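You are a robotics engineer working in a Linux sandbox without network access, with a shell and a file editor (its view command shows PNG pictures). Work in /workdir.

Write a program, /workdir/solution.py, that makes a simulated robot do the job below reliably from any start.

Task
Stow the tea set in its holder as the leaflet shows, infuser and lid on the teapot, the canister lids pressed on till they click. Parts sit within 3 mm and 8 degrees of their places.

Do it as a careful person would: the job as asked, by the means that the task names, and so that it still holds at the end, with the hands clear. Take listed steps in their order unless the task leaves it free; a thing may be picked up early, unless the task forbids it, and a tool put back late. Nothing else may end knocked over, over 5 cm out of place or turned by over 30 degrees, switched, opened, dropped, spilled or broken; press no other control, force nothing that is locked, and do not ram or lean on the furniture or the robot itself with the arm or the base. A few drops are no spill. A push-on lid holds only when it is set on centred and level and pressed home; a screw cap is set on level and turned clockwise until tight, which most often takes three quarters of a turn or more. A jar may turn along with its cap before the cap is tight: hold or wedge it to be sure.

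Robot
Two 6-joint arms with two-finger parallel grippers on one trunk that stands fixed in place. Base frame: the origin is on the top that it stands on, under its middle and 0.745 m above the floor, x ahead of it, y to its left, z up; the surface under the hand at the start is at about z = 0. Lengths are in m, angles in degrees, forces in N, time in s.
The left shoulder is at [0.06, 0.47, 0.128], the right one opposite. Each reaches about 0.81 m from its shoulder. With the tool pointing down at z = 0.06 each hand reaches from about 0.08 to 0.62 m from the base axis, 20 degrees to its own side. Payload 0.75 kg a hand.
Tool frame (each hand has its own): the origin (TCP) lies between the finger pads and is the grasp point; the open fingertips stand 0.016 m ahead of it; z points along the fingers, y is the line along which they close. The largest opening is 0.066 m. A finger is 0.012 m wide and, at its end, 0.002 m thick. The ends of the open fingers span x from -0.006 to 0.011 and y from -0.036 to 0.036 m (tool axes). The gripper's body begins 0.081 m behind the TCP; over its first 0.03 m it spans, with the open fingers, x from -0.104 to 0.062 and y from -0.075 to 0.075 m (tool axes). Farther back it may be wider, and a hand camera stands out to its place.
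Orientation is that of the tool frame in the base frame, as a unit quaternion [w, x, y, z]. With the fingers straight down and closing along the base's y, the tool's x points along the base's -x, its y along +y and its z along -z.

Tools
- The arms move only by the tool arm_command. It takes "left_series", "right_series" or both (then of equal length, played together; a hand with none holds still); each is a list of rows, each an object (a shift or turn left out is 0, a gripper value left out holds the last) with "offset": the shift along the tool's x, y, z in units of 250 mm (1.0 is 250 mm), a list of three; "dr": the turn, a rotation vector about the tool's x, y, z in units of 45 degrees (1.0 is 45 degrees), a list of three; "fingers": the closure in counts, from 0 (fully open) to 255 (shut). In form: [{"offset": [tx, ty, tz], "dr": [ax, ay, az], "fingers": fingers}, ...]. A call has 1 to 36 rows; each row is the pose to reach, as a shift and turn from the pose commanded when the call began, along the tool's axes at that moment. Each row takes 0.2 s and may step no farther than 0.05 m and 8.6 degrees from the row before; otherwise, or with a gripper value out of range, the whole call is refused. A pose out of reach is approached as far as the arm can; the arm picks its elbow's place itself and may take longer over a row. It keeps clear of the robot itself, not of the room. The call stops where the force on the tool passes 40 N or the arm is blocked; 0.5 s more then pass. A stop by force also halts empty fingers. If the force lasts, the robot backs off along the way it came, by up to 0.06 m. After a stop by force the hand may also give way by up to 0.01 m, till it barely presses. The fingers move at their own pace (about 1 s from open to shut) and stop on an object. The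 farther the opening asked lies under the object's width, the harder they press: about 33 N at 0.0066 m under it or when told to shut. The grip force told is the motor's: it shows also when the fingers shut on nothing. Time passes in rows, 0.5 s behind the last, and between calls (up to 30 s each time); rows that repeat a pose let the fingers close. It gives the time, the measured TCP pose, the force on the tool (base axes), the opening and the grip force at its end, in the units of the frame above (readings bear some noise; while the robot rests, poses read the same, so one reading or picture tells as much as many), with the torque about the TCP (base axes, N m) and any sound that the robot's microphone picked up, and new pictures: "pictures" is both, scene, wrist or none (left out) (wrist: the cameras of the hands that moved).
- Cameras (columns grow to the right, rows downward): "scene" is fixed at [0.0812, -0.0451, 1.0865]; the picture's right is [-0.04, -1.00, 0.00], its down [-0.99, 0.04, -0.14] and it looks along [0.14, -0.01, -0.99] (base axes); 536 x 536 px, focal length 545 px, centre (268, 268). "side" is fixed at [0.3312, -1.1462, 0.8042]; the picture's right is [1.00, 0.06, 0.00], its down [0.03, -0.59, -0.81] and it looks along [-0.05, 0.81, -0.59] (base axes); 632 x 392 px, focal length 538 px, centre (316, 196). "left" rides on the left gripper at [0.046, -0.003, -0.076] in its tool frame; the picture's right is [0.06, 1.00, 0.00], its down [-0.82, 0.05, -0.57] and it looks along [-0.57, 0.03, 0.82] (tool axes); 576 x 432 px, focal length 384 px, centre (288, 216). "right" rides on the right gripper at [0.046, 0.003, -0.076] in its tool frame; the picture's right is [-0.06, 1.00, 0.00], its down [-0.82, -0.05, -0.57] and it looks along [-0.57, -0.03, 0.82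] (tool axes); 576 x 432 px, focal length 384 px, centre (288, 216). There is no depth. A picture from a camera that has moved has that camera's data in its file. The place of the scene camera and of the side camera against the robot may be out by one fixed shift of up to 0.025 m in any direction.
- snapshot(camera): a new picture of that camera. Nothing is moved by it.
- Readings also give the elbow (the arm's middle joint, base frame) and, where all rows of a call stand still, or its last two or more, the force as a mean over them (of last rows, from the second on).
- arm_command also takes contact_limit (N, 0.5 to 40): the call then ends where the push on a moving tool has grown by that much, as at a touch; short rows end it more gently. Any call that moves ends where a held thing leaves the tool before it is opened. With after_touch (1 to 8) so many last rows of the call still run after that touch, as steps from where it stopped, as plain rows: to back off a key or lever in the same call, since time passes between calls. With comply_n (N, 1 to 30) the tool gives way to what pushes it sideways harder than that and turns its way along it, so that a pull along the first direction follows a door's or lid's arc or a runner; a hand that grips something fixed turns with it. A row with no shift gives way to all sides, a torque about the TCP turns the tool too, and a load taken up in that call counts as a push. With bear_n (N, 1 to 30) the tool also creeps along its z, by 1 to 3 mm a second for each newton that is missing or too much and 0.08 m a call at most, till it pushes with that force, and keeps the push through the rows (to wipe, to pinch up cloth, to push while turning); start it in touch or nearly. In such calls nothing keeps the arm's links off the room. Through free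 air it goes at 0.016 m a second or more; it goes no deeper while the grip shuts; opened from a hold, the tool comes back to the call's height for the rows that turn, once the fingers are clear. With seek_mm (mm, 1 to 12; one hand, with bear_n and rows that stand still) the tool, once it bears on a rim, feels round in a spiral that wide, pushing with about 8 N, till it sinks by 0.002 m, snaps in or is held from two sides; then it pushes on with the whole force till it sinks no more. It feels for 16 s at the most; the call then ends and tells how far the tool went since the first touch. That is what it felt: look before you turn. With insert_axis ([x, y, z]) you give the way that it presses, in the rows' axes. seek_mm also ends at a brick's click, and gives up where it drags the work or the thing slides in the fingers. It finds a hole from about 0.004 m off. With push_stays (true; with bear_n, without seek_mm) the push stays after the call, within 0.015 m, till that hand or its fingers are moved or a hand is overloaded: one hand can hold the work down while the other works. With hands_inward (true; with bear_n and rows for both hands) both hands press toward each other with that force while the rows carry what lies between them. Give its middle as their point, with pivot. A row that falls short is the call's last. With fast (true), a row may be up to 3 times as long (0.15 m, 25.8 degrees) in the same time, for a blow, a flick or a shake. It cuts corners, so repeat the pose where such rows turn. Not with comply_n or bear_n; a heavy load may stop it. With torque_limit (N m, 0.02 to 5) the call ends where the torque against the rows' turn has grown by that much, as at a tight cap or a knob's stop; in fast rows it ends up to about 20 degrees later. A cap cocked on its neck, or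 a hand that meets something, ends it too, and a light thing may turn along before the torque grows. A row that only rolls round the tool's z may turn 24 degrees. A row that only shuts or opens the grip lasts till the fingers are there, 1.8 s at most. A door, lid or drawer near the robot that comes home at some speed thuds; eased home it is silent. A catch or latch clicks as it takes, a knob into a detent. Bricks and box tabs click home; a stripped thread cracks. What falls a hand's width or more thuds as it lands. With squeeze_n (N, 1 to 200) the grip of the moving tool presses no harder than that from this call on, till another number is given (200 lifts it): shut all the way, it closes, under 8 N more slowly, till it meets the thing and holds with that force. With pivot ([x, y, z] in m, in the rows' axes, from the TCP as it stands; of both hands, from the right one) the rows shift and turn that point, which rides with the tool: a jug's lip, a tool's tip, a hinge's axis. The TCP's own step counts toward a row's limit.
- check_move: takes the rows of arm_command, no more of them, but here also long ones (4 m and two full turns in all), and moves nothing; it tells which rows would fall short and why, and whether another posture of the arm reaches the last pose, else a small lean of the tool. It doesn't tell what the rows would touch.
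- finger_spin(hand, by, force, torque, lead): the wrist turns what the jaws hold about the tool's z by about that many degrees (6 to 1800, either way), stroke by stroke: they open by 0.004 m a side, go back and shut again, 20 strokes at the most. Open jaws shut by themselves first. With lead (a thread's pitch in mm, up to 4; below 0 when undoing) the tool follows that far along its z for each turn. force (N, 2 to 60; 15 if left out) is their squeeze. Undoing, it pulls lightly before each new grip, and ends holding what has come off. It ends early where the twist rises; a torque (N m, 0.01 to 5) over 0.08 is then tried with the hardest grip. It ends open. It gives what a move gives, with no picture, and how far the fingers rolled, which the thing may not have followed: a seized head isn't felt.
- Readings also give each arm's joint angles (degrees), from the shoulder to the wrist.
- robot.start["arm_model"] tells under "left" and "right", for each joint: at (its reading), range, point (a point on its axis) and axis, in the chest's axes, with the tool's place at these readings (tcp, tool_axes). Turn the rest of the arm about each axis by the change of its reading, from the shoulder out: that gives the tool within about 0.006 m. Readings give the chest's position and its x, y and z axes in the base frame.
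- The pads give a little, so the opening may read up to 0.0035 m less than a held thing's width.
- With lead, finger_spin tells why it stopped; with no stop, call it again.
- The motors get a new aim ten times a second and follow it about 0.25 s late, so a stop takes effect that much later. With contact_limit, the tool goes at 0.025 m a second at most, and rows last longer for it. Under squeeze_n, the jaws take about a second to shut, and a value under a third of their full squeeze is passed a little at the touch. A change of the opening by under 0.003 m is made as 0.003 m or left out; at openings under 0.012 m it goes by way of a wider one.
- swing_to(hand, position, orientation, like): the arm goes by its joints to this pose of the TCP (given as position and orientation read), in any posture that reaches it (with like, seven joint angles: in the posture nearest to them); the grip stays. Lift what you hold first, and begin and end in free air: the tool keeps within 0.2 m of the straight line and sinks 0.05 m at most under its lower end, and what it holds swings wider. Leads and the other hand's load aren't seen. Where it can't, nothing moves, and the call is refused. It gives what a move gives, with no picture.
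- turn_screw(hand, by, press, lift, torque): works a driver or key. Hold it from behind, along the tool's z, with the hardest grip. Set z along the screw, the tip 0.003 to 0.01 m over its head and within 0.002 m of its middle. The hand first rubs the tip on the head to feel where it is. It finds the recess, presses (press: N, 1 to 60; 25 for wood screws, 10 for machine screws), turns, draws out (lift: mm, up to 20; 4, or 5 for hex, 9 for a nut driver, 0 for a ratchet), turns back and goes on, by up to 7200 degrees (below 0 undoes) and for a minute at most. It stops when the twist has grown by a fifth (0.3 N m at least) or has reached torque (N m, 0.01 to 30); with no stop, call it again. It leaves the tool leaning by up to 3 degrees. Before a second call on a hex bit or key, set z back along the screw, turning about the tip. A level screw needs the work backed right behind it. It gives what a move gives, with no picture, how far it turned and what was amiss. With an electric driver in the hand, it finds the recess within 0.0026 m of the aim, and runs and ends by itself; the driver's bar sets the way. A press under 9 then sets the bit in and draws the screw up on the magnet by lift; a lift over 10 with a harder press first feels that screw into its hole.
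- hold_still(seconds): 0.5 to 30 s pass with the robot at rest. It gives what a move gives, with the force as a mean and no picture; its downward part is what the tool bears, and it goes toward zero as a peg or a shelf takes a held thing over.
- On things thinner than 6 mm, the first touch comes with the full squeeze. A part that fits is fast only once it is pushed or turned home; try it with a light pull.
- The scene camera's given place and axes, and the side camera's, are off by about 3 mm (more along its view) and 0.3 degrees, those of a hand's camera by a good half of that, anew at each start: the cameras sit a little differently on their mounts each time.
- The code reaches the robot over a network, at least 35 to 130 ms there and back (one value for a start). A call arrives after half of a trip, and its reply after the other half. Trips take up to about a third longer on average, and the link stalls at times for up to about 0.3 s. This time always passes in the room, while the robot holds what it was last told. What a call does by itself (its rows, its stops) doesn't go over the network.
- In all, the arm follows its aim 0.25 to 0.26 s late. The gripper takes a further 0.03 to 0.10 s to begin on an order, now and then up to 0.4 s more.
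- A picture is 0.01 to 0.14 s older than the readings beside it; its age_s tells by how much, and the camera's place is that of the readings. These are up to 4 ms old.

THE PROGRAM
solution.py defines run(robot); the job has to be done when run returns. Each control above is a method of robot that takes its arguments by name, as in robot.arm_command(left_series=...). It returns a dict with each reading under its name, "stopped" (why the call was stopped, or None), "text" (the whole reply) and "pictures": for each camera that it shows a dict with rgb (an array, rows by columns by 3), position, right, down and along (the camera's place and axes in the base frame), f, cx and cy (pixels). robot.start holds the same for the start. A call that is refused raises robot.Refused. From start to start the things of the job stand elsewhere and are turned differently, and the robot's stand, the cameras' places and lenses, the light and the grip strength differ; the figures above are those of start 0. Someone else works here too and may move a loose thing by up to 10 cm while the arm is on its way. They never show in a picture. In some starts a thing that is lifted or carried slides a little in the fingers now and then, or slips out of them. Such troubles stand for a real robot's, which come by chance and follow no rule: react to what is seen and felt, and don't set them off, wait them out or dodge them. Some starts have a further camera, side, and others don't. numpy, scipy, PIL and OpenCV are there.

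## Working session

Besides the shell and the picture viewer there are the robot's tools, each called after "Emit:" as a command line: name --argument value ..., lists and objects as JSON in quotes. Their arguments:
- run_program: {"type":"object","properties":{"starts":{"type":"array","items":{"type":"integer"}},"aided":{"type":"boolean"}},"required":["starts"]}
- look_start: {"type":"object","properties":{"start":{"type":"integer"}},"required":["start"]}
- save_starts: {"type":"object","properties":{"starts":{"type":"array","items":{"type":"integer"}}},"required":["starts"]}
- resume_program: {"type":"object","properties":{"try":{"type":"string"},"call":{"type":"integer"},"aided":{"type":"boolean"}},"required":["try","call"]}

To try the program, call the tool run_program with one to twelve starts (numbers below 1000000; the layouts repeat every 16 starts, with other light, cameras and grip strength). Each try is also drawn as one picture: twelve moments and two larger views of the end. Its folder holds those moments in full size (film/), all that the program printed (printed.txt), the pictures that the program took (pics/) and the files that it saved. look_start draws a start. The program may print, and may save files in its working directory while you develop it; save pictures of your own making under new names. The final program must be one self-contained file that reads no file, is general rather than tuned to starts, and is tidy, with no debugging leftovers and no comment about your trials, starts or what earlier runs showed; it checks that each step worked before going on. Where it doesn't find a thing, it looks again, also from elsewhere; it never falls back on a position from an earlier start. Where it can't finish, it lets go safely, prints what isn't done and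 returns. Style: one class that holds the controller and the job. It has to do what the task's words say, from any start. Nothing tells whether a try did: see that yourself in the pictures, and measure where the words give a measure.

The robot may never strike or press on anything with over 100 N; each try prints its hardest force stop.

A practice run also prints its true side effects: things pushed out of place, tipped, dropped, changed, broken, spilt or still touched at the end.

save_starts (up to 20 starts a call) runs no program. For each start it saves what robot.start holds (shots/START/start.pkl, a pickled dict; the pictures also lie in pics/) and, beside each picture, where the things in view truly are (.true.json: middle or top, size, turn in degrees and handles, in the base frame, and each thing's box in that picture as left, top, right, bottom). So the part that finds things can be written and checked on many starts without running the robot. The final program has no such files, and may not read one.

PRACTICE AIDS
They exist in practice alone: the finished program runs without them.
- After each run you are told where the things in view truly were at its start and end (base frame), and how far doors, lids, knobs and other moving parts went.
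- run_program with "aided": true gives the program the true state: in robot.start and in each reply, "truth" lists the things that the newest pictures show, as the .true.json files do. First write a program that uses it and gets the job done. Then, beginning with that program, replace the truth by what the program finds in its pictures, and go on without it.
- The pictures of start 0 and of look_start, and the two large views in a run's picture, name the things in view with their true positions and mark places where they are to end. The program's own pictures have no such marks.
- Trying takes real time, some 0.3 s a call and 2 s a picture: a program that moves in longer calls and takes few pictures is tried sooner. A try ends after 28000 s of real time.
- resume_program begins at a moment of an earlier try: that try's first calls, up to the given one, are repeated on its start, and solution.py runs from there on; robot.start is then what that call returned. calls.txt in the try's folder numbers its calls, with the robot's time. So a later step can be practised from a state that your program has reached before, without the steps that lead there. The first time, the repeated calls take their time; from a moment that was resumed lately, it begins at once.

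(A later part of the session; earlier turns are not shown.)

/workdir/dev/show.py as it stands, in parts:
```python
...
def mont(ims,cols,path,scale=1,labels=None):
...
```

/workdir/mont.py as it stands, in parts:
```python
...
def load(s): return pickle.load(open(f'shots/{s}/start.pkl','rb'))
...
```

```bash
cd /workdir; ls; ls dev src runs; wc -l src/*.py dev/*.py; cat src/a_geometry.py
```

```text
dev
mont.py
pics
runs
shots
solution.py
src
start0
tt.py
v
dev:
base.py
core.py
errm.py
errm2.py
fr.py
geo.py
holderfit.py
kin.py
show.py
t1.py

runs:
002_start0
003_start0
003_start5
003_start7
004_start13
005_start8

src:
a_geometry.py
b_shapes.py
c_edges.py
  130 src/a_geometry.py
   91 src/b_shapes.py
  141 src/c_edges.py
   41 dev/base.py
   11 dev/core.py
   12 dev/errm.py
   31 dev/errm2.py
   20 dev/fr.py
   22 dev/geo.py
   94 dev/holderfit.py
   25 dev/kin.py
   11 dev/show.py
   10 dev/t1.py
  639 total
"""Stows a tea set in its holder with two soft arms, guided by the hand cameras.

The scene camera finds the things. The holder's pockets then serve as a calibration target that
tells where each hand truly is. Every thing is located again from close by before it is gripped,
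measured in the hand, and lined up over its place before it is lowered.
Lengths are in metres; angles are in radians unless a name or a comment says degrees.
"""
import itertools
from types import SimpleNamespace as Record

import cv2
import numpy as np
from numpy.linalg import inv, norm
from scipy.optimize import least_squares
from scipy.spatial.transform import Rotation

MM = 0.001
DEG = np.pi / 180
HANDS = ("left", "right")
UP = np.array([0.0, 0.0, 1.0])


# ------------------------------------------------------------------------------------ geometry

def frame(position=(0, 0, 0), rotation=np.eye(3)):
    pose = np.eye(4)
    pose[:3, :3], pose[:3, 3] = rotation, position
    return pose


def about_y(angle):
    c, s = np.cos(angle), np.sin(angle)
    return np.array([[c, 0, s], [0, 1, 0], [-s, 0, c]])


def about_z(angle):
    c, s = np.cos(angle), np.sin(angle)
    return np.array([[c, -s, 0], [s, c, 0], [0, 0, 1]])


def standing(x, y, z=0.0, yaw=0.0):
    return frame((x, y, z), about_z(yaw))


def raised(pose, height):
    return frame(height * UP) @ pose


def carried(pose, points):
    return np.asarray(points) @ pose[:3, :3].T + pose[:3, 3]


def rotation_of(vector):
    return cv2.Rodrigues(np.asarray(vector, float))[0]


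def vector_of(rotation):
    return Rotation.from_matrix(rotation).as_rotvec()


def twisted(pose, twist, pivot):
    """The pose shifted by twist[:3] and turned by twist[3:] about the pivot."""
    rotation = rotation_of(twist[3:])
    return frame(pivot + twist[:3] - rotation @ pivot, rotation) @ pose


def between(start, end, share):
    turn = rotation_of(share * vector_of(start[:3, :3].T @ end[:3, :3]))
    return frame(start[:3, 3] + share * (end[:3, 3] - start[:3, 3]), start[:3, :3] @ turn)


def yaw_of(pose):
    return np.arctan2(pose[1, 0] - pose[0, 1], pose[0, 0] + pose[1, 1])


def tilt_of(pose):
    return np.arccos(np.clip(pose[2, 2], -1, 1))


def apart(a, b):
    """Level distance between two poses."""
    return norm(a[:2, 3] - b[:2, 3])


def wrapped(angle):
    return (angle + np.pi) % (2 * np.pi) - np.pi


def unit(vectors):
    return vectors / np.maximum(norm(vectors, axis=-1, keepdims=True), 1e-12)


def pointing_down(heading, lean=0.0):
    """Tool axes with the camera looking along `heading` and the fingers leaning that way."""
    return about_z(heading) @ about_y(np.pi - lean)


# ---------------------------------------------------------------------------------- kinematics

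UPPER_ARM, FOREARM, HAND_LENGTH = np.hypot(0.3, 0.06), 0.3, 0.1997
ELBOW_BEND = np.arctan2(0.06, 0.3)
SHOULDER = {"left": np.array([0.06, 0.47, 0.128]), "right": np.array([0.06, -0.47, 0.128])}
JOINT_RANGE = DEG * np.array([[-130, 130], [-98, 66], [28, 172], [-100, 100], [12, 121], [-168, 168]])


def forward(hand, joints):
    """Tool pose for the joints: waist, shoulder, elbow, forearm roll, wrist pitch, wrist roll."""
    waist = about_z(joints[0])
    forearm = waist @ about_y(joints[1] + joints[2])
    tool = forearm @ about_z(joints[3]) @ about_y(joints[4]) @ about_z(joints[5])
    elbow = SHOULDER[hand] + UPPER_ARM * waist @ about_y(joints[1] + ELBOW_BEND)[:, 2]
    return frame(elbow + FOREARM * forearm[:, 2] + HAND_LENGTH * tool[:, 2], tool)


def inverse(hand, pose):
    """Joints for a tool pose, elbow up; a pose beyond reach gives the stretched arm."""
    wrist = pose[:3, 3] - HAND_LENGTH * pose[:3, 2] - SHOULDER[hand]
    cosine = (wrist @ wrist - UPPER_ARM ** 2 - FOREARM ** 2) / (2 * UPPER_ARM * FOREARM)
    bend = np.arccos(np.clip(cosine, -1, 1))
    waist = np.arctan2(wrist[1], wrist[0])
    upper = (np.arctan2(np.hypot(wrist[0], wrist[1]), wrist[2])
             - np.arctan2(FOREARM * np.sin(bend), UPPER_ARM + FOREARM * np.cos(bend)))
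    rest = (about_z(waist) @ about_y(upper + bend)).T @ pose[:3, :3]
    return np.array([waist, upper - ELBOW_BEND, bend + ELBOW_BEND, np.arctan2(rest[1, 2], rest[0, 2]),
                     np.arccos(np.clip(rest[2, 2], -1, 1)), np.arctan2(rest[2, 1], -rest[2, 0])])


def in_range(joints):
    return bool(np.all(joints > JOINT_RANGE[:, 0]) and np.all(joints < JOINT_RANGE[:, 1]))
```

```bash
cd /workdir; cat src/b_shapes.py src/c_edges.py; cat dev/core.py dev/base.py dev/geo.py dev/show.py
```

```text
# -------------------------------------------------------------------------------------- shapes
# An outline is a pair of arrays, edge points and their tangents, for a given place of the eye.

def ring_edges(radius, height, count, centre=(0, 0)):
    angles = (np.arange(count) + 0.5) * 2 * np.pi / count
    c, s = np.cos(angles), np.sin(angles)
    return np.c_[centre[0] + radius * c, centre[1] + radius * s, np.full(count, height)], np.c_[-s, c, 0 * c]


def line_edges(corners, spacing):
    """Points along a polyline, clear of its corners."""
    points, tangents = [], []
    for start, end in zip(corners, corners[1:]):
        count = max(1, round(norm(end - start) / spacing))
        points.append(start + np.outer((np.arange(count) + 0.5) / count, end - start))
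        tangents.append(np.tile(unit(end - start), (count, 1)))
    return np.vstack(points), np.vstack(tangents)


def joined(outlines):
    return np.vstack([points for points, _ in outlines]), np.vstack([tangents for _, tangents in outlines])


def turned_shape(profile, rings, tubes=(), lip=None):
    """A body of revolution from its outer profile and crease rings, each as (radius, height) in mm.

    Tubes (handle, spout) are rows of x, z and radius; a lip (its reach and half angle) draws the top
    rings out along x.
    """
    profile, rings = MM * np.array(profile, float), MM * np.array(rings, float)
    tubes = [MM * np.array(tube, float) for tube in tubes]
    top = profile[-1, 1]
    wall, way = line_edges(np.c_[profile, 0 * profile[:, 0]], 2 * MM)
    creases = [ring_edges(radius, height, round(radius / MM * 2.2)) for radius, height in rings]
    if lip:
        for points, tangents in creases:
            if points[0, 2] > top - 2 * MM:
                angles = np.arctan2(points[:, 1], points[:, 0])
                points[:, :2] += unit(points[:, :2]) * MM * lip[0] * np.exp(-(angles[:, None] / (DEG * lip[1])) ** 2)
                tangents[:] = unit(np.roll(points, -1, 0) - np.roll(points, 1, 0))
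    axes = [line_edges(np.c_[tube[:, 0], 0 * tube[:, 0], tube[:, 1], tube[:, 2]], 2.5 * MM) for tube in tubes]

    def outline(eye):
        cosine = (wall[:, 0] - (wall[:, 1] - eye[2]) * way[:, 0] / np.maximum(way[:, 1], 1e-6)) / np.hypot(*eye[:2])
        grazed = abs(cosine) < 0.98
        pieces = list(creases)
        for side in (1, -1):
            angles = np.arctan2(eye[1], eye[0]) + side * np.arccos(cosine[grazed])
            out = np.c_[np.cos(angles), np.sin(angles), 0 * angles]
            points = out * wall[grazed, :1] + UP * wall[grazed, 1:2]
            pieces.append((points, np.cross(unit(eye - points), out * way[grazed, 1:2] - UP * way[grazed, :1])))
            for middle, along in axes:
                flank = unit(np.cross(along[:, :3], eye - middle[:, :3]))
                pieces.append((middle[:, :3] + side * middle[:, 3:] * flank, unit(along[:, :3])))
        points, tangents = joined(pieces)
        ray = points[:, None] + unit(eye - points)[:, None] * MM * np.array([1.5, 3, 5, 8, 12, 17, 23, 30, 40])[:, None]
        solid = np.interp(ray[..., 2], profile[:, 1], profile[:, 0], left=0, right=0) - 0.2 * MM
        shown = ~np.any(np.hypot(ray[..., 0], ray[..., 1]) < solid, 1)
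        return points[shown], tangents[shown]

    hull = [ring_edges(radius, height, 16)[0] for radius, height in profile]
    return Record(outline=outline, rising=False, hull=np.vstack(hull + [middle[:, :3] for middle, _ in axes]),
                  radius=profile[:, 0].max(), height=top, profile=profile)


HOLDER_TOP = 0.030
HOLDER_HALF = np.array([0.118, 0.165])
ROW_Y = (0.111, 0.037, -0.037, -0.111)
POCKETS = {"black canister": (0.076, 0.130, 0.02177), "teapot": (0.076, 0.048, 0.0314),
           "pitcher": (0.076, -0.051, 0.02527), "gold canister": (0.076, -0.130, 0.02177),
           **{f"aroma cup {n}": (0.011, y, 0.01633) for n, y in enumerate(ROW_Y)},
           **{f"tasting cup {n}": (-0.049, y, 0.02396) for n, y in enumerate(ROW_Y)}}


def holder_shape(filled=()):
    """The edges of the holder's top, without the filled pockets; the wood lies to their right."""
    def cut(*corners, spacing=3.5 * MM):
        return line_edges(np.array([(x * MM, y * MM, HOLDER_TOP) for x, y in corners]), spacing)

    pieces = [ring_edges(radius, HOLDER_TOP, round(radius / MM * 1.8), (x, y))
              for name, (x, y, radius) in POCKETS.items() if name != "teapot" and name not in filled]
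    if "teapot" not in filled:
        corners = [(76 + 31.4 * np.cos(a), 48 + 31.4 * np.sin(a)) for a in DEG * np.arange(-60, 241, 30)]
        pieces += [cut(*corners), cut((71.4, 16), (71.4, -7.6), (80.6, -7.6), (80.6, 16))]
    if "tongs" not in filled:
        pieces.append(cut((-91.2, 71.25), (-100.8, 71.25), (-107.8, -71.25), (-84.2, -71.25), (-91.2, 71.25)))
    sides = (((118, 148), (118, -148)), ((101, -165), (-101, -165)), ((-118, -148), (-118, 148)), ((-101, 165), (101, 165)))
    edges = joined(pieces + [cut(*side, spacing=6 * MM) for side in sides])
    return Record(outline=lambda eye: edges, rising=True)


# ------------------------------------------------------------------------------- edge matching

def camera_pose(picture):
    u, _, v = np.linalg.svd(np.array([picture["right"], picture["down"], picture["along"]], float).T)
    return frame(picture["position"], u @ v)


def make_view(picture, pose):
    """A picture made ready for matching, taken from `pose`."""
    rgb = cv2.GaussianBlur(picture["rgb"].astype(np.float32), (0, 0), 0.7)
    return Record(rgb=rgb, pose=pose, f=picture["f"], centre=np.array([picture["cx"], picture["cy"]], float),
                  hidden=np.zeros(rgb.shape[:2], np.uint8), strength=None)


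def project(view, points):
    local = (np.asarray(points) - view.pose[:3, 3]) @ view.pose[:3, :3]
    return view.centre + view.f * local[..., :2] / np.maximum(local[..., 2:], 0.005)


def on_level(view, pixels, height):
    """Where the rays through the pixels meet a level plane."""
    flat = (np.asarray(pixels, float) - view.centre) / view.f
    rays = np.concatenate([flat, np.ones(flat.shape[:-1] + (1,))], -1) @ view.pose[:3, :3].T
    return view.pose[:3, 3] + rays * (height - view.pose[2, 3]) / np.minimum(rays[..., 2:], -1e-3)


def sample(image, pixels):
    """Bilinear samples of an image at a two-dimensional array of pixels."""
    return cv2.remap(image, (pixels - 0.5).astype(np.float32), None, cv2.INTER_LINEAR,
                     borderMode=cv2.BORDER_REPLICATE)


def in_sight(view, pixels, border=3):
    rows, columns = view.hidden.shape
    u, v = pixels[..., 0], pixels[..., 1]
    inside = (u > border) & (u < columns - border) & (v > border) & (v < rows - border)
    return inside & (view.hidden[np.clip(v, 0, rows - 1).astype(int), np.clip(u, 0, columns - 1).astype(int)] == 0)


def hide(view, points, margin):
    """Marks what lies behind the convex hull of the points as not to be seen."""
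    hull = cv2.convexHull(np.clip(project(view, points), -5000, 5000).astype(np.int32))
    cv2.fillConvexPoly(view.hidden, hull, 1)
    cv2.polylines(view.hidden, [hull], True, 1, 2 * margin)


def edge_strength(view):
    """How clearly an edge runs across each of eight directions, 0 to 1, for every pixel."""
    if view.strength is None:
        dx, dy = (cv2.Sobel(np.log(view.rgb + 20), cv2.CV_32F, *order) * 0.375 for order in ((1, 0), (0, 1)))
        xx, xy, yy = ((a * b).sum(2) for a, b in ((dx, dx), (dx, dy), (dy, dy)))
        maps = []
        for angle in np.arange(8) * np.pi / 8:
            c, s = np.cos(angle), np.sin(angle)
            across, along = c * c * xx + 2 * c * s * xy + s * s * yy, s * s * xx - 2 * c * s * xy + c * c * yy
            maps.append(cv2.GaussianBlur(np.maximum(across - along, 0) / (xx + yy + 0.04), (0, 0), 0.8))
        view.strength = np.array(maps)
    return view.strength


def outline_in(view, shape, pose, pivot):
    """The shape's edge points as pixels, with their normals and their change for a small twist."""
    points, tangents = shape.outline(carried(inv(pose), view.pose[:3, 3]))
    world = carried(pose, points)
    pixels = project(view, world)
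    along = unit(project(view, world + 1e-4 * tangents @ pose[:3, :3].T) - pixels)
    motions = [np.broadcast_to(axis, world.shape) for axis in np.eye(3)]
    motions += [np.cross(axis, world - pivot) for axis in np.eye(3)]
    change = np.stack([(project(view, world + 1e-5 * motion) - pixels) / 1e-5 for motion in motions], -1)
    ahead = (world - view.pose[:3, 3]) @ view.pose[:3, 2] > 0.02
    return pixels[ahead], np.c_[-along[:, 1], along[:, 0]][ahead], change[ahead]


def search_edges(view, shape, pose, spread, pivot):
    """Coarse search within twice the spread (shift and turn) for the best matching pose."""
    pixels, normals, change = outline_in(view, shape, pose, pivot)
    rows, columns = view.hidden.shape
    near = np.flatnonzero(np.all(abs(pixels - view.centre) < view.centre + 30, 1))
    if len(near) < 12:
        return pose, 0.0
    near = near[np.linspace(0, len(near) - 1, min(len(near), 110)).astype(int)]
    pixels, normals, change = pixels[near], normals[near], change[near] * spread
    _, sizes, ways = np.linalg.svd(np.einsum("nk,nkj->nj", normals, change), full_matrices=False)
    counts = np.clip(np.round(2 * sizes[:3] / np.sqrt(len(near)) / 1.2), 0, 40).astype(int)
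    while np.prod(2 * counts + 1) > 20000:
        counts = counts * 7 // 8
    steps = np.stack(np.meshgrid(*[np.arange(-n, n + 1) * 2 / max(n, 1) for n in counts]), -1).reshape(-1, 3)
    moved = (steps @ (change @ ways[:3].T).reshape(-1, 3).T).astype(np.float32).reshape(len(steps), -1, 2) + pixels
    u, v = np.clip(moved[..., 0], 0, columns - 1).astype(int), np.clip(moved[..., 1], 0, rows - 1).astype(int)
    direction = np.round(np.arctan2(normals[:, 1], normals[:, 0]) * 8 / np.pi).astype(int) % 8
    score = np.where(in_sight(view, moved), edge_strength(view)[direction, v, u], 0.15).mean(1)
    score -= 0.004 * (steps ** 2).sum(1)
    best = score.argmax()
    return twisted(pose, steps[best] @ ways[:3] * spread, pivot), score[best]


def nearest_edges(view, pixels, normals, reach, rising):
    """Offset and clearness of the edge near each pixel; with `rising`, only where red rises."""
    offsets = np.arange(-reach - 2, reach + 2.01, 0.5)
    profile = sample(view.rgb, pixels[:, None] + offsets[:, None] * normals[:, None])
    step = profile[:, 4:] - profile[:, :-4]
    step = np.maximum(1.7 * step[..., 0], 0) if rising else norm(step, axis=2)
    left, middle, right = step[:, :-2], step[:, 1:-1], step[:, 2:]
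    offsets = offsets[3:-3]
    contrast = (middle >= left) * (middle > right) * middle / (profile[:, 3:-3].mean(2) + 20)
    merit = contrast / (contrast + 0.3) * np.exp(-0.5 * (offsets / reach) ** 2)
    best = np.arange(len(pixels)), merit.argmax(1)
    bend = np.minimum(left[best] - 2 * middle[best] + right[best], -1e-6)
    found = offsets[best[1]] + np.clip(0.25 * (left[best] - right[best]) / bend, -0.5, 0.5)
    return found, contrast[best] ** 2 / (contrast[best] ** 2 + 0.1 ** 2)


def fit_edges(view, shape, guess, spread, pivot=None, search=True, reach=4):
    """Fits the shape's pose to the picture's edges, held to the guess by the spread.

    Gives the pose, the share of the visible outline that lies on edges, the number of visible
    points, and the information that the edges carry about the twist about the pivot.
    """
    spread = np.maximum(np.asarray(spread, float), 1e-7)
    pivot = guess[:3, 3] if pivot is None else pivot
    pose = search_edges(view, shape, guess, spread, pivot)[0] if search else guess
    twist = np.r_[carried(pose @ inv(guess), pivot) - pivot, vector_of(pose[:3, :3] @ guess[:3, :3].T)]
    fit = Record(pose=guess, support=0.0, seen=0, information=np.zeros((6, 6)))
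    for reach in [r for r in (20, 16, 12, 9, 7, 5, 4, 3, 3, 2, 2) if r <= reach]:
        pixels, normals, change = outline_in(view, shape, twisted(guess, twist, pivot), pivot + twist[:3])
        seen = in_sight(view, pixels)
        if seen.sum() < 12:
            return fit
        slope = np.einsum("nk,nkj->nj", normals[seen], change[seen])
        offsets, clear = nearest_edges(view, pixels[seen], normals[seen], reach, shape.rising)
        step = np.zeros(6)
        for scale in (0.6, 0.4, 0.3):
            weight = clear / (1 + ((offsets - slope @ step) / (scale * reach)) ** 2) ** 2
            information = 0.5 * (slope.T * weight) @ slope
            step = np.linalg.solve(information + np.diag(spread ** -2),
                                   0.5 * (slope.T * weight) @ offsets - twist / spread ** 2)
        twist = twist + step
    support = np.mean(clear * (abs(offsets - slope @ step) < 1.0))
    return Record(pose=twisted(guess, twist, pivot), support=support, seen=int(seen.sum()), information=information)

import glob
for f in sorted(glob.glob('/workdir/src/[a-f]_*.py')): exec(compile(open(f).read(),f,'exec'))
def draw(view,shape,pose,scale=2,im=None,col=(255,0,0),gamma=0.6):
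    if im is None: im=cv2.resize(np.clip((view.rgb/255.)**gamma*280,0,255).astype(np.uint8),None,fx=scale,fy=scale,interpolation=cv2.INTER_CUBIC)
    px,n,_=outline_in(view,shape,pose,pose[:3,3]); s=in_sight(view,px)
    for p,ok in zip(px,s):
        if np.all(abs(p)<3000): cv2.circle(im,tuple(np.round((p*scale-0.5)*16).astype(int)),16,col if ok else (90,90,255),-1,cv2.LINE_AA,4)
    return im
def crop(view,pose,im,scale,half,h=0.02):
    c=project(view,carried(pose,[0,0,h]))*scale; x,y=int(c[0]),int(c[1]); P=cv2.copyMakeBorder(im,half,half,half,half,cv2.BORDER_CONSTANT)
    x=np.clip(x,0,im.shape[1]);y=np.clip(y,0,im.shape[0]); return P[y:y+2*half,x:x+2*half]
import numpy as np, pickle, os, sys, time
from scipy.spatial.transform import Rotation as Rot
DOWN = np.diag([-1.0, 1.0, -1.0])
def quat2R(q): return Rot.from_quat([q[1], q[2], q[3], q[0]]).as_matrix()
def R2quat(R):
    x, y, z, w = Rot.from_matrix(R).as_quat(); return [w, x, y, z]
def down(yaw, pitch=0.0, roll=0.0):
    return Rot.from_euler('z', yaw, degrees=True).as_matrix() @ DOWN @ Rot.from_euler('yx', [pitch, roll], degrees=True).as_matrix()
class X:
    def __init__(s, robot):
        s.robot = robot; s.r = robot.start; s.log = [('start', None, robot.start)]
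        s.cmd = {h: s.pose(h) for h in ('left', 'right')}
    def pose(s, h): return np.array(s.r[h + '_position']), quat2R(s.r[h + '_orientation'])
    def rec(s, tag, r):
        if 'left_position' in r: s.r = r
        s.log.append((tag, {h: (c[0].copy(), c[1].copy()) for h, c in s.cmd.items()}, dict(r))); return r
    def rows(s, h, p, R, step=0.03, rstep=7.0, fingers=None, hold=0):
        p0, R0 = s.cmd[h]
        d = R0.T @ (np.array(p) - p0); w = Rot.from_matrix(R0.T @ R).as_rotvec()
        n = int(max(1, np.ceil(np.linalg.norm(d) / step), np.ceil(np.degrees(np.linalg.norm(w)) / rstep)))
        rows = [dict(offset=list(d * k / n / 0.25), dr=list(np.degrees(w) * k / n / 45)) for k in list(range(1, n + 1)) + [n] * hold]
        if fingers is not None:
            for r in rows: r['fingers'] = fingers
        return rows
    def move(s, h, p, R, tag='move', step=0.03, fingers=None, hold=0, **kw):
        r = s.robot.arm_command(**{h + '_series': s.rows(h, p, R, step=step, fingers=fingers, hold=hold)}, **kw)
        s.cmd[h] = (np.array(p, float), R)
        s.rec(tag, r)
        pp, RR = s.pose(h)
        s.say(tag, h, 't', r['time'], 'err mm', np.round((pp - p) * 1e3, 1), 'deg', np.round(np.degrees(Rot.from_matrix(RR @ R.T).as_rotvec()), 2), 'F', r[h + '_force'], 'w', r[h+'_grip_width'], r[h+'_grip_force'], r['stopped'])
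        return r
    def swing(s, h, p, R, tag='swing'):
        r = s.robot.swing_to(hand=h, position=list(map(float, p)), orientation=R2quat(R))
        s.cmd[h] = (np.array(p, float), R); s.rec(tag, r)
        pp, RR = s.pose(h)
        s.say(tag, h, 't', r['time'], 'err mm', np.round((pp - p) * 1e3, 1), 'deg', np.round(np.degrees(Rot.from_matrix(RR @ R.T).as_rotvec()), 2), r['stopped'])
        return r
    def snap(s, cam, tag='snap'): return s.rec(tag, s.robot.snapshot(camera=cam))
    def save(s): pickle.dump(s.log, open('log.pkl', 'wb'))
    def say(s,*a):
        with open('dbg.txt','a') as f: print(*a,file=f)
import numpy as np, cv2, json, pickle, glob
from scipy.spatial.transform import Rotation as Rot
def camRT(p):
    R=np.array([p['right'],p['down'],p['along']],float).T
    U,_,V=np.linalg.svd(R); return U@V, np.array(p['position'],float)
def proj(p,P,RT=None):
    R,t=RT if RT is not None else camRT(p)
    q=(np.asarray(P,float)-t)@R
    return np.stack([p['cx']+p['f']*q[...,0]/q[...,2],p['cy']+p['f']*q[...,1]/q[...,2]],-1)
def rectify(p,origin,yaw,z,ext=(0.15,0.2),res=0.0005,RT=None):
    # rows: -x , cols: -y
    xs=np.arange(ext[0],-ext[0],-res); ys=np.arange(ext[1],-ext[1],-res)
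    Xg,Yg=np.meshgrid(xs,ys,indexing='ij'); c,s=np.cos(np.radians(yaw)),np.sin(np.radians(yaw))
    P=np.stack([origin[0]+c*Xg-s*Yg,origin[1]+s*Xg+c*Yg,0*Xg+z],-1)
    uv=proj(p,P,RT).astype(np.float32)-0.5
    return cv2.remap(p['rgb'],uv[...,0],uv[...,1],cv2.INTER_CUBIC)
def truth(s):
    T={}
    for f in glob.glob(f'/workdir/shots/{s}/pics/*.true.json'):
        for t in json.load(open(f))['things']: T[(t['name'],tuple(t['centre']))]=t
    return list(T.values())
def start(s): return pickle.load(open(f'/workdir/shots/{s}/start.pkl','rb'))
import sys,pickle,numpy as np,cv2
from PIL import Image
def mont(ims,cols,path,scale=1,labels=None):
    ims=[cv2.resize(np.ascontiguousarray(i),None,fx=scale,fy=scale,interpolation=cv2.INTER_CUBIC if scale>1 else cv2.INTER_AREA) for i in ims]
    H=max(i.shape[0] for i in ims);W=max(i.shape[1] for i in ims)
    rows=(len(ims)+cols-1)//cols
    out=np.zeros((rows*H,cols*W,3),np.uint8)
    for k,i in enumerate(ims):
        if labels: cv2.putText(i,str(labels[k]),(5,20),0,0.6,(255,255,0),2)
        out[k//cols*H:k//cols*H+i.shape[0],k%cols*W:k%cols*W+i.shape[1]]=i
    Image.fromarray(out).save(path)
```

```bash
cd /workdir; ls runs/005_start8 runs/005_start8/film; cat runs/005_start8/dbg.txt | cut -c1-220 | tail -60; cat solution.py | tail -70
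```

```text
runs/005_start8:
calls.txt
dbg.txt
film
film.png
log.pkl
pics
printed.txt
solution.py

runs/005_start8/film:
00_0s.png
01_3s.png
02_8s.png
03_20s.png
04_27s.png
05_33s.png
06_39s.png
07_45s.png
08_50s.png
09_61s.png
10_66s.png
11_71s.png
swing right t 1.6 err mm [ 1.5  1.4 -3.7] deg [0.3  1.11 0.13] None
swing left t 2.9 err mm [ 37.2 -24.9 -18.6] deg [-0.77  1.15 -7.41] stopped (left hand): the force on the tool passed its limit at 40 N (the readings are from after the stop); the commanded pose is now the measured one
move left t 6.9 err mm [-18.6 -10.6 -19.8] deg [ 0.87  0.55 -7.01] F [-0.9, 1.9, -0.5] w 0.066 0.0 None
hold left t 8.3 err mm [-16.2 -24.2 -24.1] deg [ 1.45  0.76 -7.24] F [2.2, -2.7, 0.3] w 0.066 0.1 None
hold left t 10.3 err mm [-21.1  -0.7 -21.8] deg [ 1.49  0.6  -8.06] F [-0.6, 0.4, -1.0] w 0.066 0.1 None
skip [ 0.34900752 -0.089857    0.16066305]
hold left t 12.1 err mm [-30.3 -11.  -18.7] deg [ 0.99  0.22 -8.36] F [-1.3, 3.0, -0.5] w 0.066 0.1 None
hold left t 14.1 err mm [-34.6  -4.2 -21.1] deg [ 1.51  0.47 -7.09] F [-0.3, 3.6, -0.8] w 0.066 0.0 None
hold left t 16.1 err mm [-16.3 -27.1 -24.8] deg [ 1.27  0.67 -7.41] F [1.0, -1.4, 1.1] w 0.066 0.0 None
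skip [ 0.37056962 -0.05259794  0.19418946]
skip [ 0.36441035 -0.03186818  0.18273622]
skip [ 0.30587468 -0.1416487   0.16942144]
skip [ 0.36209013 -0.00530756  0.14383529]
skip [0.37538821 0.05470168 0.15764272]
hold left t 18.1 err mm [-26.8 -22.1 -21.1] deg [ 1.2   0.62 -7.85] F [-2.5, 3.5, -0.6] w 0.066 0.0 None
skip [ 0.3549955  -0.05857984  0.13707206]
hold left t 19.8 err mm [-43.5 -10.5 -31.4] deg [ 1.94  0.69 -7.62] F [1.2, -3.8, 1.3] w 0.066 0.1 None
hold left t 21.0 err mm [-34.8  -8.  -31. ] deg [ 1.94  0.42 -8.09] F [0.0, -3.8, -0.3] w 0.066 0.1 None
skip [ 0.40778853 -0.03519701  0.19296994]
hold left t 22.8 err mm [-29.8 -13.7 -26. ] deg [ 1.54  0.61 -7.34] F [1.1, -3.4, 0.5] w 0.066 0.0 None
hold left t 24.2 err mm [-30.  -13.4 -21.5] deg [ 1.31  0.52 -7.43] F [-2.1, 3.6, -1.1] w 0.066 0.0 None
move left t 27.0 err mm [ 18.2 -26.  -15.7] deg [ 0.16  0.67 -8.24] F [2.6, -0.4, 0.8] w 0.066 0.2 None
fing left t 29.0 err mm [ 17.1 -25.3 -16.2] deg [ 0.16  0.67 -8.13] F [2.3, -1.8, 0.7] w 0.0499 0.1 None
fing left t 31.1 err mm [ 17.  -25.  -16.3] deg [ 0.16  0.67 -8.13] F [0.6, -1.1, 1.7] w 0.035 0.1 None
fing left t 33.1 err mm [ 16.9 -24.9 -16.3] deg [ 0.16  0.67 -7.99] F [2.3, 0.0, 0.3] w 0.0189 0.0 None
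fing left t 35.1 err mm [ 16.8 -24.8 -16.4] deg [ 0.18  0.78 -7.99] F [0.9, -0.8, -0.3] w 0.0 25.9 None
fing left t 37.7 err mm [ 16.7 -24.7 -16.5] deg [ 0.18  0.78 -7.88] F [0.9, -0.2, 0.8] w 0.066 0.0 None
move left t 39.1 err mm [ 14.  -23.1 -10.8] deg [-0.11  0.03 -7.73] F [0.5, -0.2, 0.9] w 0.066 0.0 None
move left t 40.5 err mm [  3.6 -35.2 -18. ] deg [ 0.35  1.1  -8.14] F [-1.8, 0.3, -0.4] w 0.066 0.2 None
tasting cup left t 41.5 err mm [  9.1 -37.6 -11.7] deg [-0.04  0.36 -8.14] F [-0.4, -1.1, 0.5] w 0.066 0.0 None
move left t 42.5 err mm [  4.5 -34.5 -26.7] deg [ 0.8   2.17 -7.78] F [-0.1, -0.1, -0.8] w 0.066 0.1 None
move left t 44.5 err mm [  7.2 -28.7 -18.3] deg [ 0.34  1.07 -7.81] F [2.2, -1.8, 0.6] w 0.066 0.0 None
tasting cup left t 45.5 err mm [  7.6 -29.7 -11.9] deg [ 0.02  0.18 -7.62] F [-0.5, -0.3, 0.6] w 0.066 0.0 None
move left t 46.5 err mm [  3.8 -25.6 -22.6] deg [ 1.16  1.57 -7.5 ] F [-0.3, -0.3, -1.2] w 0.066 0.0 None
move left t 49.8 err mm [ 11.5 -32.8 -17.2] deg [ 0.05  1.18 -7.37] F [-0.9, 0.9, -0.4] w 0.066 0.1 None
tasting cup left t 50.8 err mm [ 14.4 -33.2 -11.1] deg [-0.02  0.23 -7.61] F [0.7, -0.7, 1.1] w 0.066 0.0 None
move left t 51.8 err mm [ 11.8 -32.  -24.8] deg [ 0.23  1.99 -8.  ] F [0.6, -0.4, -1.0] w 0.066 0.1 None
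move left t 53.8 err mm [ 14.3 -25.9 -15.4] deg [ 0.26  1.07 -7.72] F [2.0, -0.9, -0.1] w 0.066 0.1 None
tasting cup left t 54.6 err mm [ 13.9 -25.2  -9.3] deg [ 0.13  0.3  -7.32] F [-0.1, -0.4, 1.0] w 0.066 0.1 None
move left t 55.4 err mm [  9.2 -24.4 -21. ] deg [ 0.62  1.73 -7.65] F [0.4, 0.1, -0.7] w 0.066 0.0 None
move left t 56.8 err mm [  4.2 -17.5 -15.6] deg [ 0.46  0.7  -7.36] F [-1.3, 0.7, -0.7] w 0.066 0.0 None
aroma cup left t 57.8 err mm [  6.6 -21.3 -13.1] deg [-0.07  0.14 -7.62] F [-0.3, 0.1, 0.2] w 0.066 0.1 None
move left t 58.8 err mm [  2.2 -18.3 -24.2] deg [ 0.96  1.5  -7.62] F [0.3, 0.0, -0.8] w 0.066 0.0 None
move left t 60.8 err mm [  6.4 -14.5 -15.8] deg [ 0.44  0.63 -7.57] F [1.8, -1.1, 1.0] w 0.066 0.0 None
aroma cup left t 61.9 err mm [  7.1 -16.2 -10.6] deg [-0.18  0.   -7.75] F [0.0, 0.2, 1.2] w 0.066 0.2 None
move left t 62.9 err mm [  4.1 -11.6 -19.1] deg [ 0.95  0.9  -7.06] F [0.3, -0.2, -1.4] w 0.066 0.0 None
move left t 66.1 err mm [  9.  -19.9 -18.1] deg [ 0.34  1.03 -7.69] F [-1.1, 1.0, -1.2] w 0.066 0.2 None
aroma cup left t 67.1 err mm [ 13.3 -19.7 -12.2] deg [-0.16  0.24 -7.79] F [0.3, -0.5, 0.7] w 0.066 0.1 None
move left t 68.3 err mm [ 10.1 -18.  -21.8] deg [ 0.36  1.75 -7.92] F [-1.3, -0.5, 0.1] w 0.066 0.1 None
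move left t 70.6 err mm [ 19.  -11.4 -18. ] deg [  1.28   1.9  -10.19] F [-0.1, -1.1, 0.1] w 0.066 0.0 stopped in row 7 (left hand): the arm was blocked (upper arm on something outside); the commanded pose is now the mea
SH = {'left': np.array([0.06, 0.47, 0.128]), 'right': np.array([0.06, -0.47, 0.128])}
LIM = np.radians([[-175, 175], [-104, 70], [2, 178], [-175, 175], [-105, 126], [-175, 175]])
def Ry(a): c, s = np.cos(a), np.sin(a); return np.array([[c, 0, s], [0, 1, 0], [-s, 0, c]])
def Rz(a): c, s = np.cos(a), np.sin(a); return np.array([[c, -s, 0], [s, c, 0], [0, 0, 1]])
def plain(h, q7):
    q = np.radians(np.array(q7, float)[[0, 1, 3, 4, 5, 6]])
    if h == 'left': q[[0, 3, 5]] *= -1
    return q
def fk(h, q):
    A = Rz(q[0]); F = A @ Ry(q[1] + q[2])
    w = SH[h] + L1 * (A @ Ry(q[1] + BEND))[:, 2] + L2 * F[:, 2]
    R = F @ Rz(q[3]) @ Ry(q[4]) @ Rz(q[5])
    return w + L3 * R[:, 2], R
def ik(h, p, R):
    w = np.asarray(p) - L3 * R[:, 2] - SH[h]
    d = np.linalg.norm(w); c = (d * d - L1 * L1 - L2 * L2) / (2 * L1 * L2)
    if abs(c) > 1: return None
    e = np.arccos(c); a = np.arctan2(w[1], w[0])
    s = np.arctan2(np.hypot(w[0], w[1]), w[2]) - np.arctan2(L2 * np.sin(e), L1 + L2 * np.cos(e))
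    M = (Rz(a) @ Ry(s + e)).T @ R
    return np.array([a, s - BEND, e + BEND, np.arctan2(M[1, 2], M[0, 2]), np.arccos(np.clip(M[2, 2], -1, 1)), np.arctan2(M[2, 1], -M[2, 0])])
def ok(q, m=0.05): return q is not None and np.all(q > LIM[:, 0] + m) and np.all(q < LIM[:, 1] - m) and q[2] > BEND + 0.2
def bearing(h,p): return np.degrees(np.arctan2(p[1]-SH[h][1],p[0]-SH[h][0]))
def run(robot):
    x = X(robot)
    T = robot.start['truth']
    hold = [t for t in T if 'holder' in t['name']][0]; hc=np.array(hold['centre'])
    rng=np.random.default_rng(1)
    def go(h,p,R,**kw):
        p0,R0=x.cmd[h]; w=Rot.from_matrix(R0.T@R).as_rotvec()
        if not all(ok(ik(h,p0+(np.array(p)-p0)*u,R0@Rot.from_rotvec(w*u).as_matrix())) for u in np.linspace(0.1,1,10)):
            x.say('skip',p); return None
        r=x.move(h,p,R,**kw)
        if 'out of reach' in r['text'] or r['stopped']: raise Exception(r['text'])
        return r
    try:
        park={'right':[0.3, -0.55, 0.25],'left':[0.3, 0.55, 0.25]}
        for h in park: x.swing(h,park[h],down(bearing(h,park[h])))
        x.snap('scene'); x.snap('side')
        for h in ('left','right'):
            sg=1 if h=='left' else -1
            n=0
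            p=np.array([0.25,hc[1]+sg*0.15,0.16]); go(h,p,down(bearing(h,p)))
            for k in range(300):
                if n>=10: break
                p=hc+[rng.uniform(-0.16,0.07),sg*rng.uniform(-0.1,0.22),rng.uniform(0.11,0.2)]
                yaw=bearing(h,p)+rng.uniform(-60,60); pit=rng.uniform(-15,25)
                R=down(yaw,-pit)
                c=p+R@[0.046,0,-0.076]; a=R@[-0.57,0,0.82]; hit=c+a*(0.03-c[2])/a[2]
                if abs(hit[0]-hc[0])>0.08 or abs(hit[1]-hc[1])>0.12: continue
                if go(h,p,R,tag='hold',pictures='wrist') is not None: n+=1
            p=np.array([0.3,sg*0.35,0.25]); go(h,p,down(bearing(h,p)))
            for f in (60,120,180,255,0): go(h,p,x.cmd[h][1],tag='fing',fingers=f,hold=5,pictures='wrist')
            things=[t for t in T if t['centre'][1]*sg>0 and 'holder' not in t['name']]
            if h=='right': things+=[dict(name='gold lid',centre=[0.305,-0.33,0]),dict(name='black lid',centre=[0.23,-0.315,0])]
            seen=set()
            for t in things:
                nm=t['name']; c=np.array(t['centre']); b=bearing(h,c)
                if nm in seen or ('cup' in nm and h=='right') or np.hypot(*(c-SH[h])[:2])<0.25: continue
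                seen.add(nm)
                for dy,pit,back,z in ((0,0,0.0,0.085),(45,-10,0.05,0.085),(-45,-10,0.05,0.085),(0,-25,0.07,0.095)):
                    u=np.array([np.cos(np.radians(b+dy)),np.sin(np.radians(b+dy)),0]); p=c*[1,1,0]-back*u+[0,0,z+0.01]
                    if np.hypot(*p[:2])<0.15: continue
                    go(h,x.cmd[h][0]*[1,1,0]+[0,0,0.13],x.cmd[h][1])
                    if go(h,p*[1,1,0]+[0,0,0.13],down(b+dy,pit)) is not None:
                        go(h,p,down(b+dy,pit),tag=nm,pictures='wrist')
            go(h,x.cmd[h][0]*[1,1,0]+[0,0,0.15],x.cmd[h][1])
            x.swing(h,park[h],down(bearing(h,park[h])))
    finally:
        x.save()
```

View /workdir/start0/pics/000_side.png

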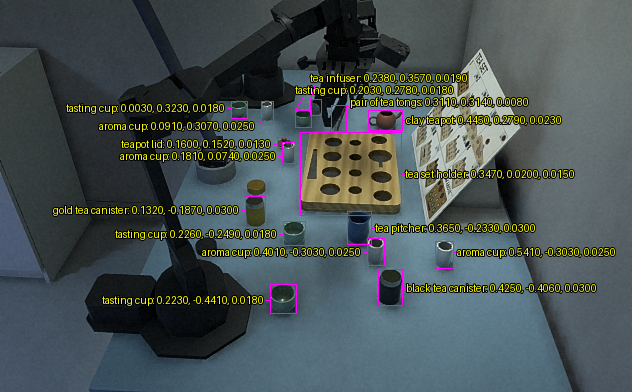

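View /workdir/start0/pics/000_scene.png

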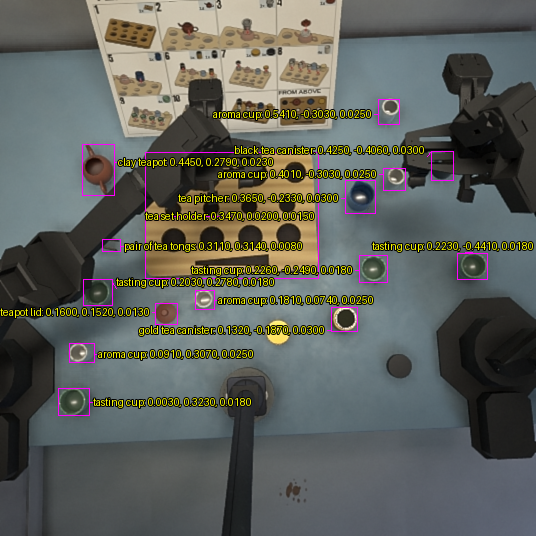

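```bash
cd /workdir; cat > /tmp/a.py <<'E'
import sys; sys.path.insert(0,'dev')
from show import *
from geo import *
L=pickle.load(open('runs/005_start8/log.pkl','rb'))
for i in (1,2,len(L)-2,len(L)-1): print(i,L[i][0],L[i][2]['text'][:900],'\n')
ims=[L[0][2]['pictures']['side']['rgb'],L[4][2]['pictures']['side']['rgb'],np.array(Image.open('runs/005_start8/film/11_71s.png').convert('RGB')),L[3][2]['pictures']['scene']['rgb']]
ims=[np.clip((i/255.)**0.6*280,0,255).astype(np.uint8) for i in ims]
mont(ims,2,'v/a.png')
E
python /tmp/a.py
```

```text
1 swing time: 1.6
left_position: [0.3941, 0.4689, 0.2016]
left_orientation: [-0.01, 0.0, 1.0, 0.001]
left_force: [0.6, -0.2, -0.2]
left_wrist_torque: [-0.01, -0.03, -0.01]
left_grip_width: 0.066
left_grip_force: 0.0
left_joint angles: [0.3, -3.7, 0.0, 99.4, -0.1, 85.6, 0.2]
left_elbow: [0.1, 0.4701, 0.431]
right_position: [0.3015, -0.5486, 0.2463]
right_orientation: [-0.01, 0.159, 0.987, 0.001]
right_force: [2.3, 0.6, 1.3]
right_wrist_torque: [0.05, -0.01, -0.03]
right_grip_width: 0.066
right_grip_force: 0.0
right_joint angles: [-18.0, -19.0, 0.0, 106.2, -0.1, 94.0, 0.3]
right_elbow: [0.0199, -0.4571, 0.4311]
chest position: [0.0001, -0.0, 0.1281]
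chest axes: [[1.0, 0.0, 0.0], [0.0, 1.0, 0.0], [0.0, 0.0, 1.0]] 

2 swing time: 2.9
left_position: [0.3372, 0.5251, 0.2314]
left_orientation: [-0.011, -0.096, 0.995, -0.005]
left_force: [-3.2, -2.9, -1.3]
left_wrist_torque: [0.39, -0.09, 0.09]
left_grip_width: 0.066
left_grip_force: 0.1
left_joint angles: [-11.6, -13.7, 0.0, 104.1, 0.5, 90.8, -0.6]
left_elbow: [0.047, 0.4673, 0.434]
right_position: [0.3016, -0.5488, 0.2462]
right_orientation: [-0.009, 0.159, 0.987, 0.001]
right_force: [-0.1, 0.0, -0.1]
right_wrist_torque: [-0.01, 0.0, 0.0]
right_grip_width: 0.066
right_grip_force: 0.1
right_joint angles: [-18.0, -19.1, 0.0, 106.2, -0.1, 93.9, 0.3]
right_elbow: [0.0199, -0.4571, 0.4311]
chest position: [0.0001, -0.0, 0.1281]
chest axes: [[1.0, 0.0, 0.0], [0.0, 1.0, 0.0], [0.0, 0.0, 1.0]]
stops so far: 1, the hardest at 40 N
stopped (left hand): the force on the tool passed its limit at 40 N (the readings are from after the stop); the commanded pose is now the m 

43 move time: 68.3
left_position: [0.3026, 0.3313, 0.1082]
left_orientation: [0.049, 0.692, 0.717, -0.068]
left_force: [-1.3, -0.5, 0.1]
left_wrist_torque: [0.0, -0.01, -0.02]
left_grip_width: 0.066
left_grip_force: 0.1
left_joint angles: [23.2, -11.6, 0.0, 127.0, 10.4, 62.5, -69.4]
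left_elbow: [0.0581, 0.4709, 0.4341]
right_position: [0.3012, -0.5485, 0.2459]
right_orientation: [-0.009, 0.159, 0.987, 0.0]
right_force: [-0.3, 0.2, 0.1]
right_wrist_torque: [0.04, -0.02, -0.01]
right_grip_width: 0.066
right_grip_force: 0.0
right_joint angles: [-17.9, -19.2, 0.0, 106.4, -0.2, 93.8, 0.4]
right_elbow: [0.0199, -0.4571, 0.4311]
left joints allow a turn about the tool's z of: [100.0, -240.0]
chest position: [0.0001, -0.0, 0.1281]
chest axes: [[1.0, 0.0, 0.0], [0.0, 1.0, 0.0], [0.0, 0.0, 1.0]]
stops so far: 1, the hardest at 40 N 

44 move time: 70.6
left_position: [0.2628, 0.3289, 0.112]
left_orientation: [0.181, 0.378, 0.905, -0.078]
left_force: [-0.1, -1.1, 0.1]
left_wrist_torque: [0.01, -0.02, 0.03]
left_grip_width: 0.066
left_grip_force: 0.0
left_joint angles: [29.8, -30.8, 0.0, 144.4, 8.8, 45.0, -20.6]
left_elbow: [-0.029, 0.5208, 0.416]
right_position: [0.3012, -0.5485, 0.2459]
right_orientation: [-0.009, 0.159, 0.987, 0.0]
right_force: [0.2, 0.1, 0.2]
right_wrist_torque: [0.04, 0.01, -0.04]
right_grip_width: 0.066
right_grip_force: 0.0
right_joint angles: [-17.9, -19.2, 0.0, 106.4, -0.2, 93.8, 0.4]
right_elbow: [0.0199, -0.4571, 0.4311]
left joints allow a turn about the tool's z of: [150.0, -190.0]
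the left upper arm leant on something, up to 32 N
chest position: [0.0001, -0.0, 0.1281]
chest axes: [[1.0, 0.0, 0.0], [0.0, 1.0, 0.0], [0.0, 0.0, 1.0]]
stops so far: 2, the hardest at 40 N
stopped in row 7 (left hand): 
```

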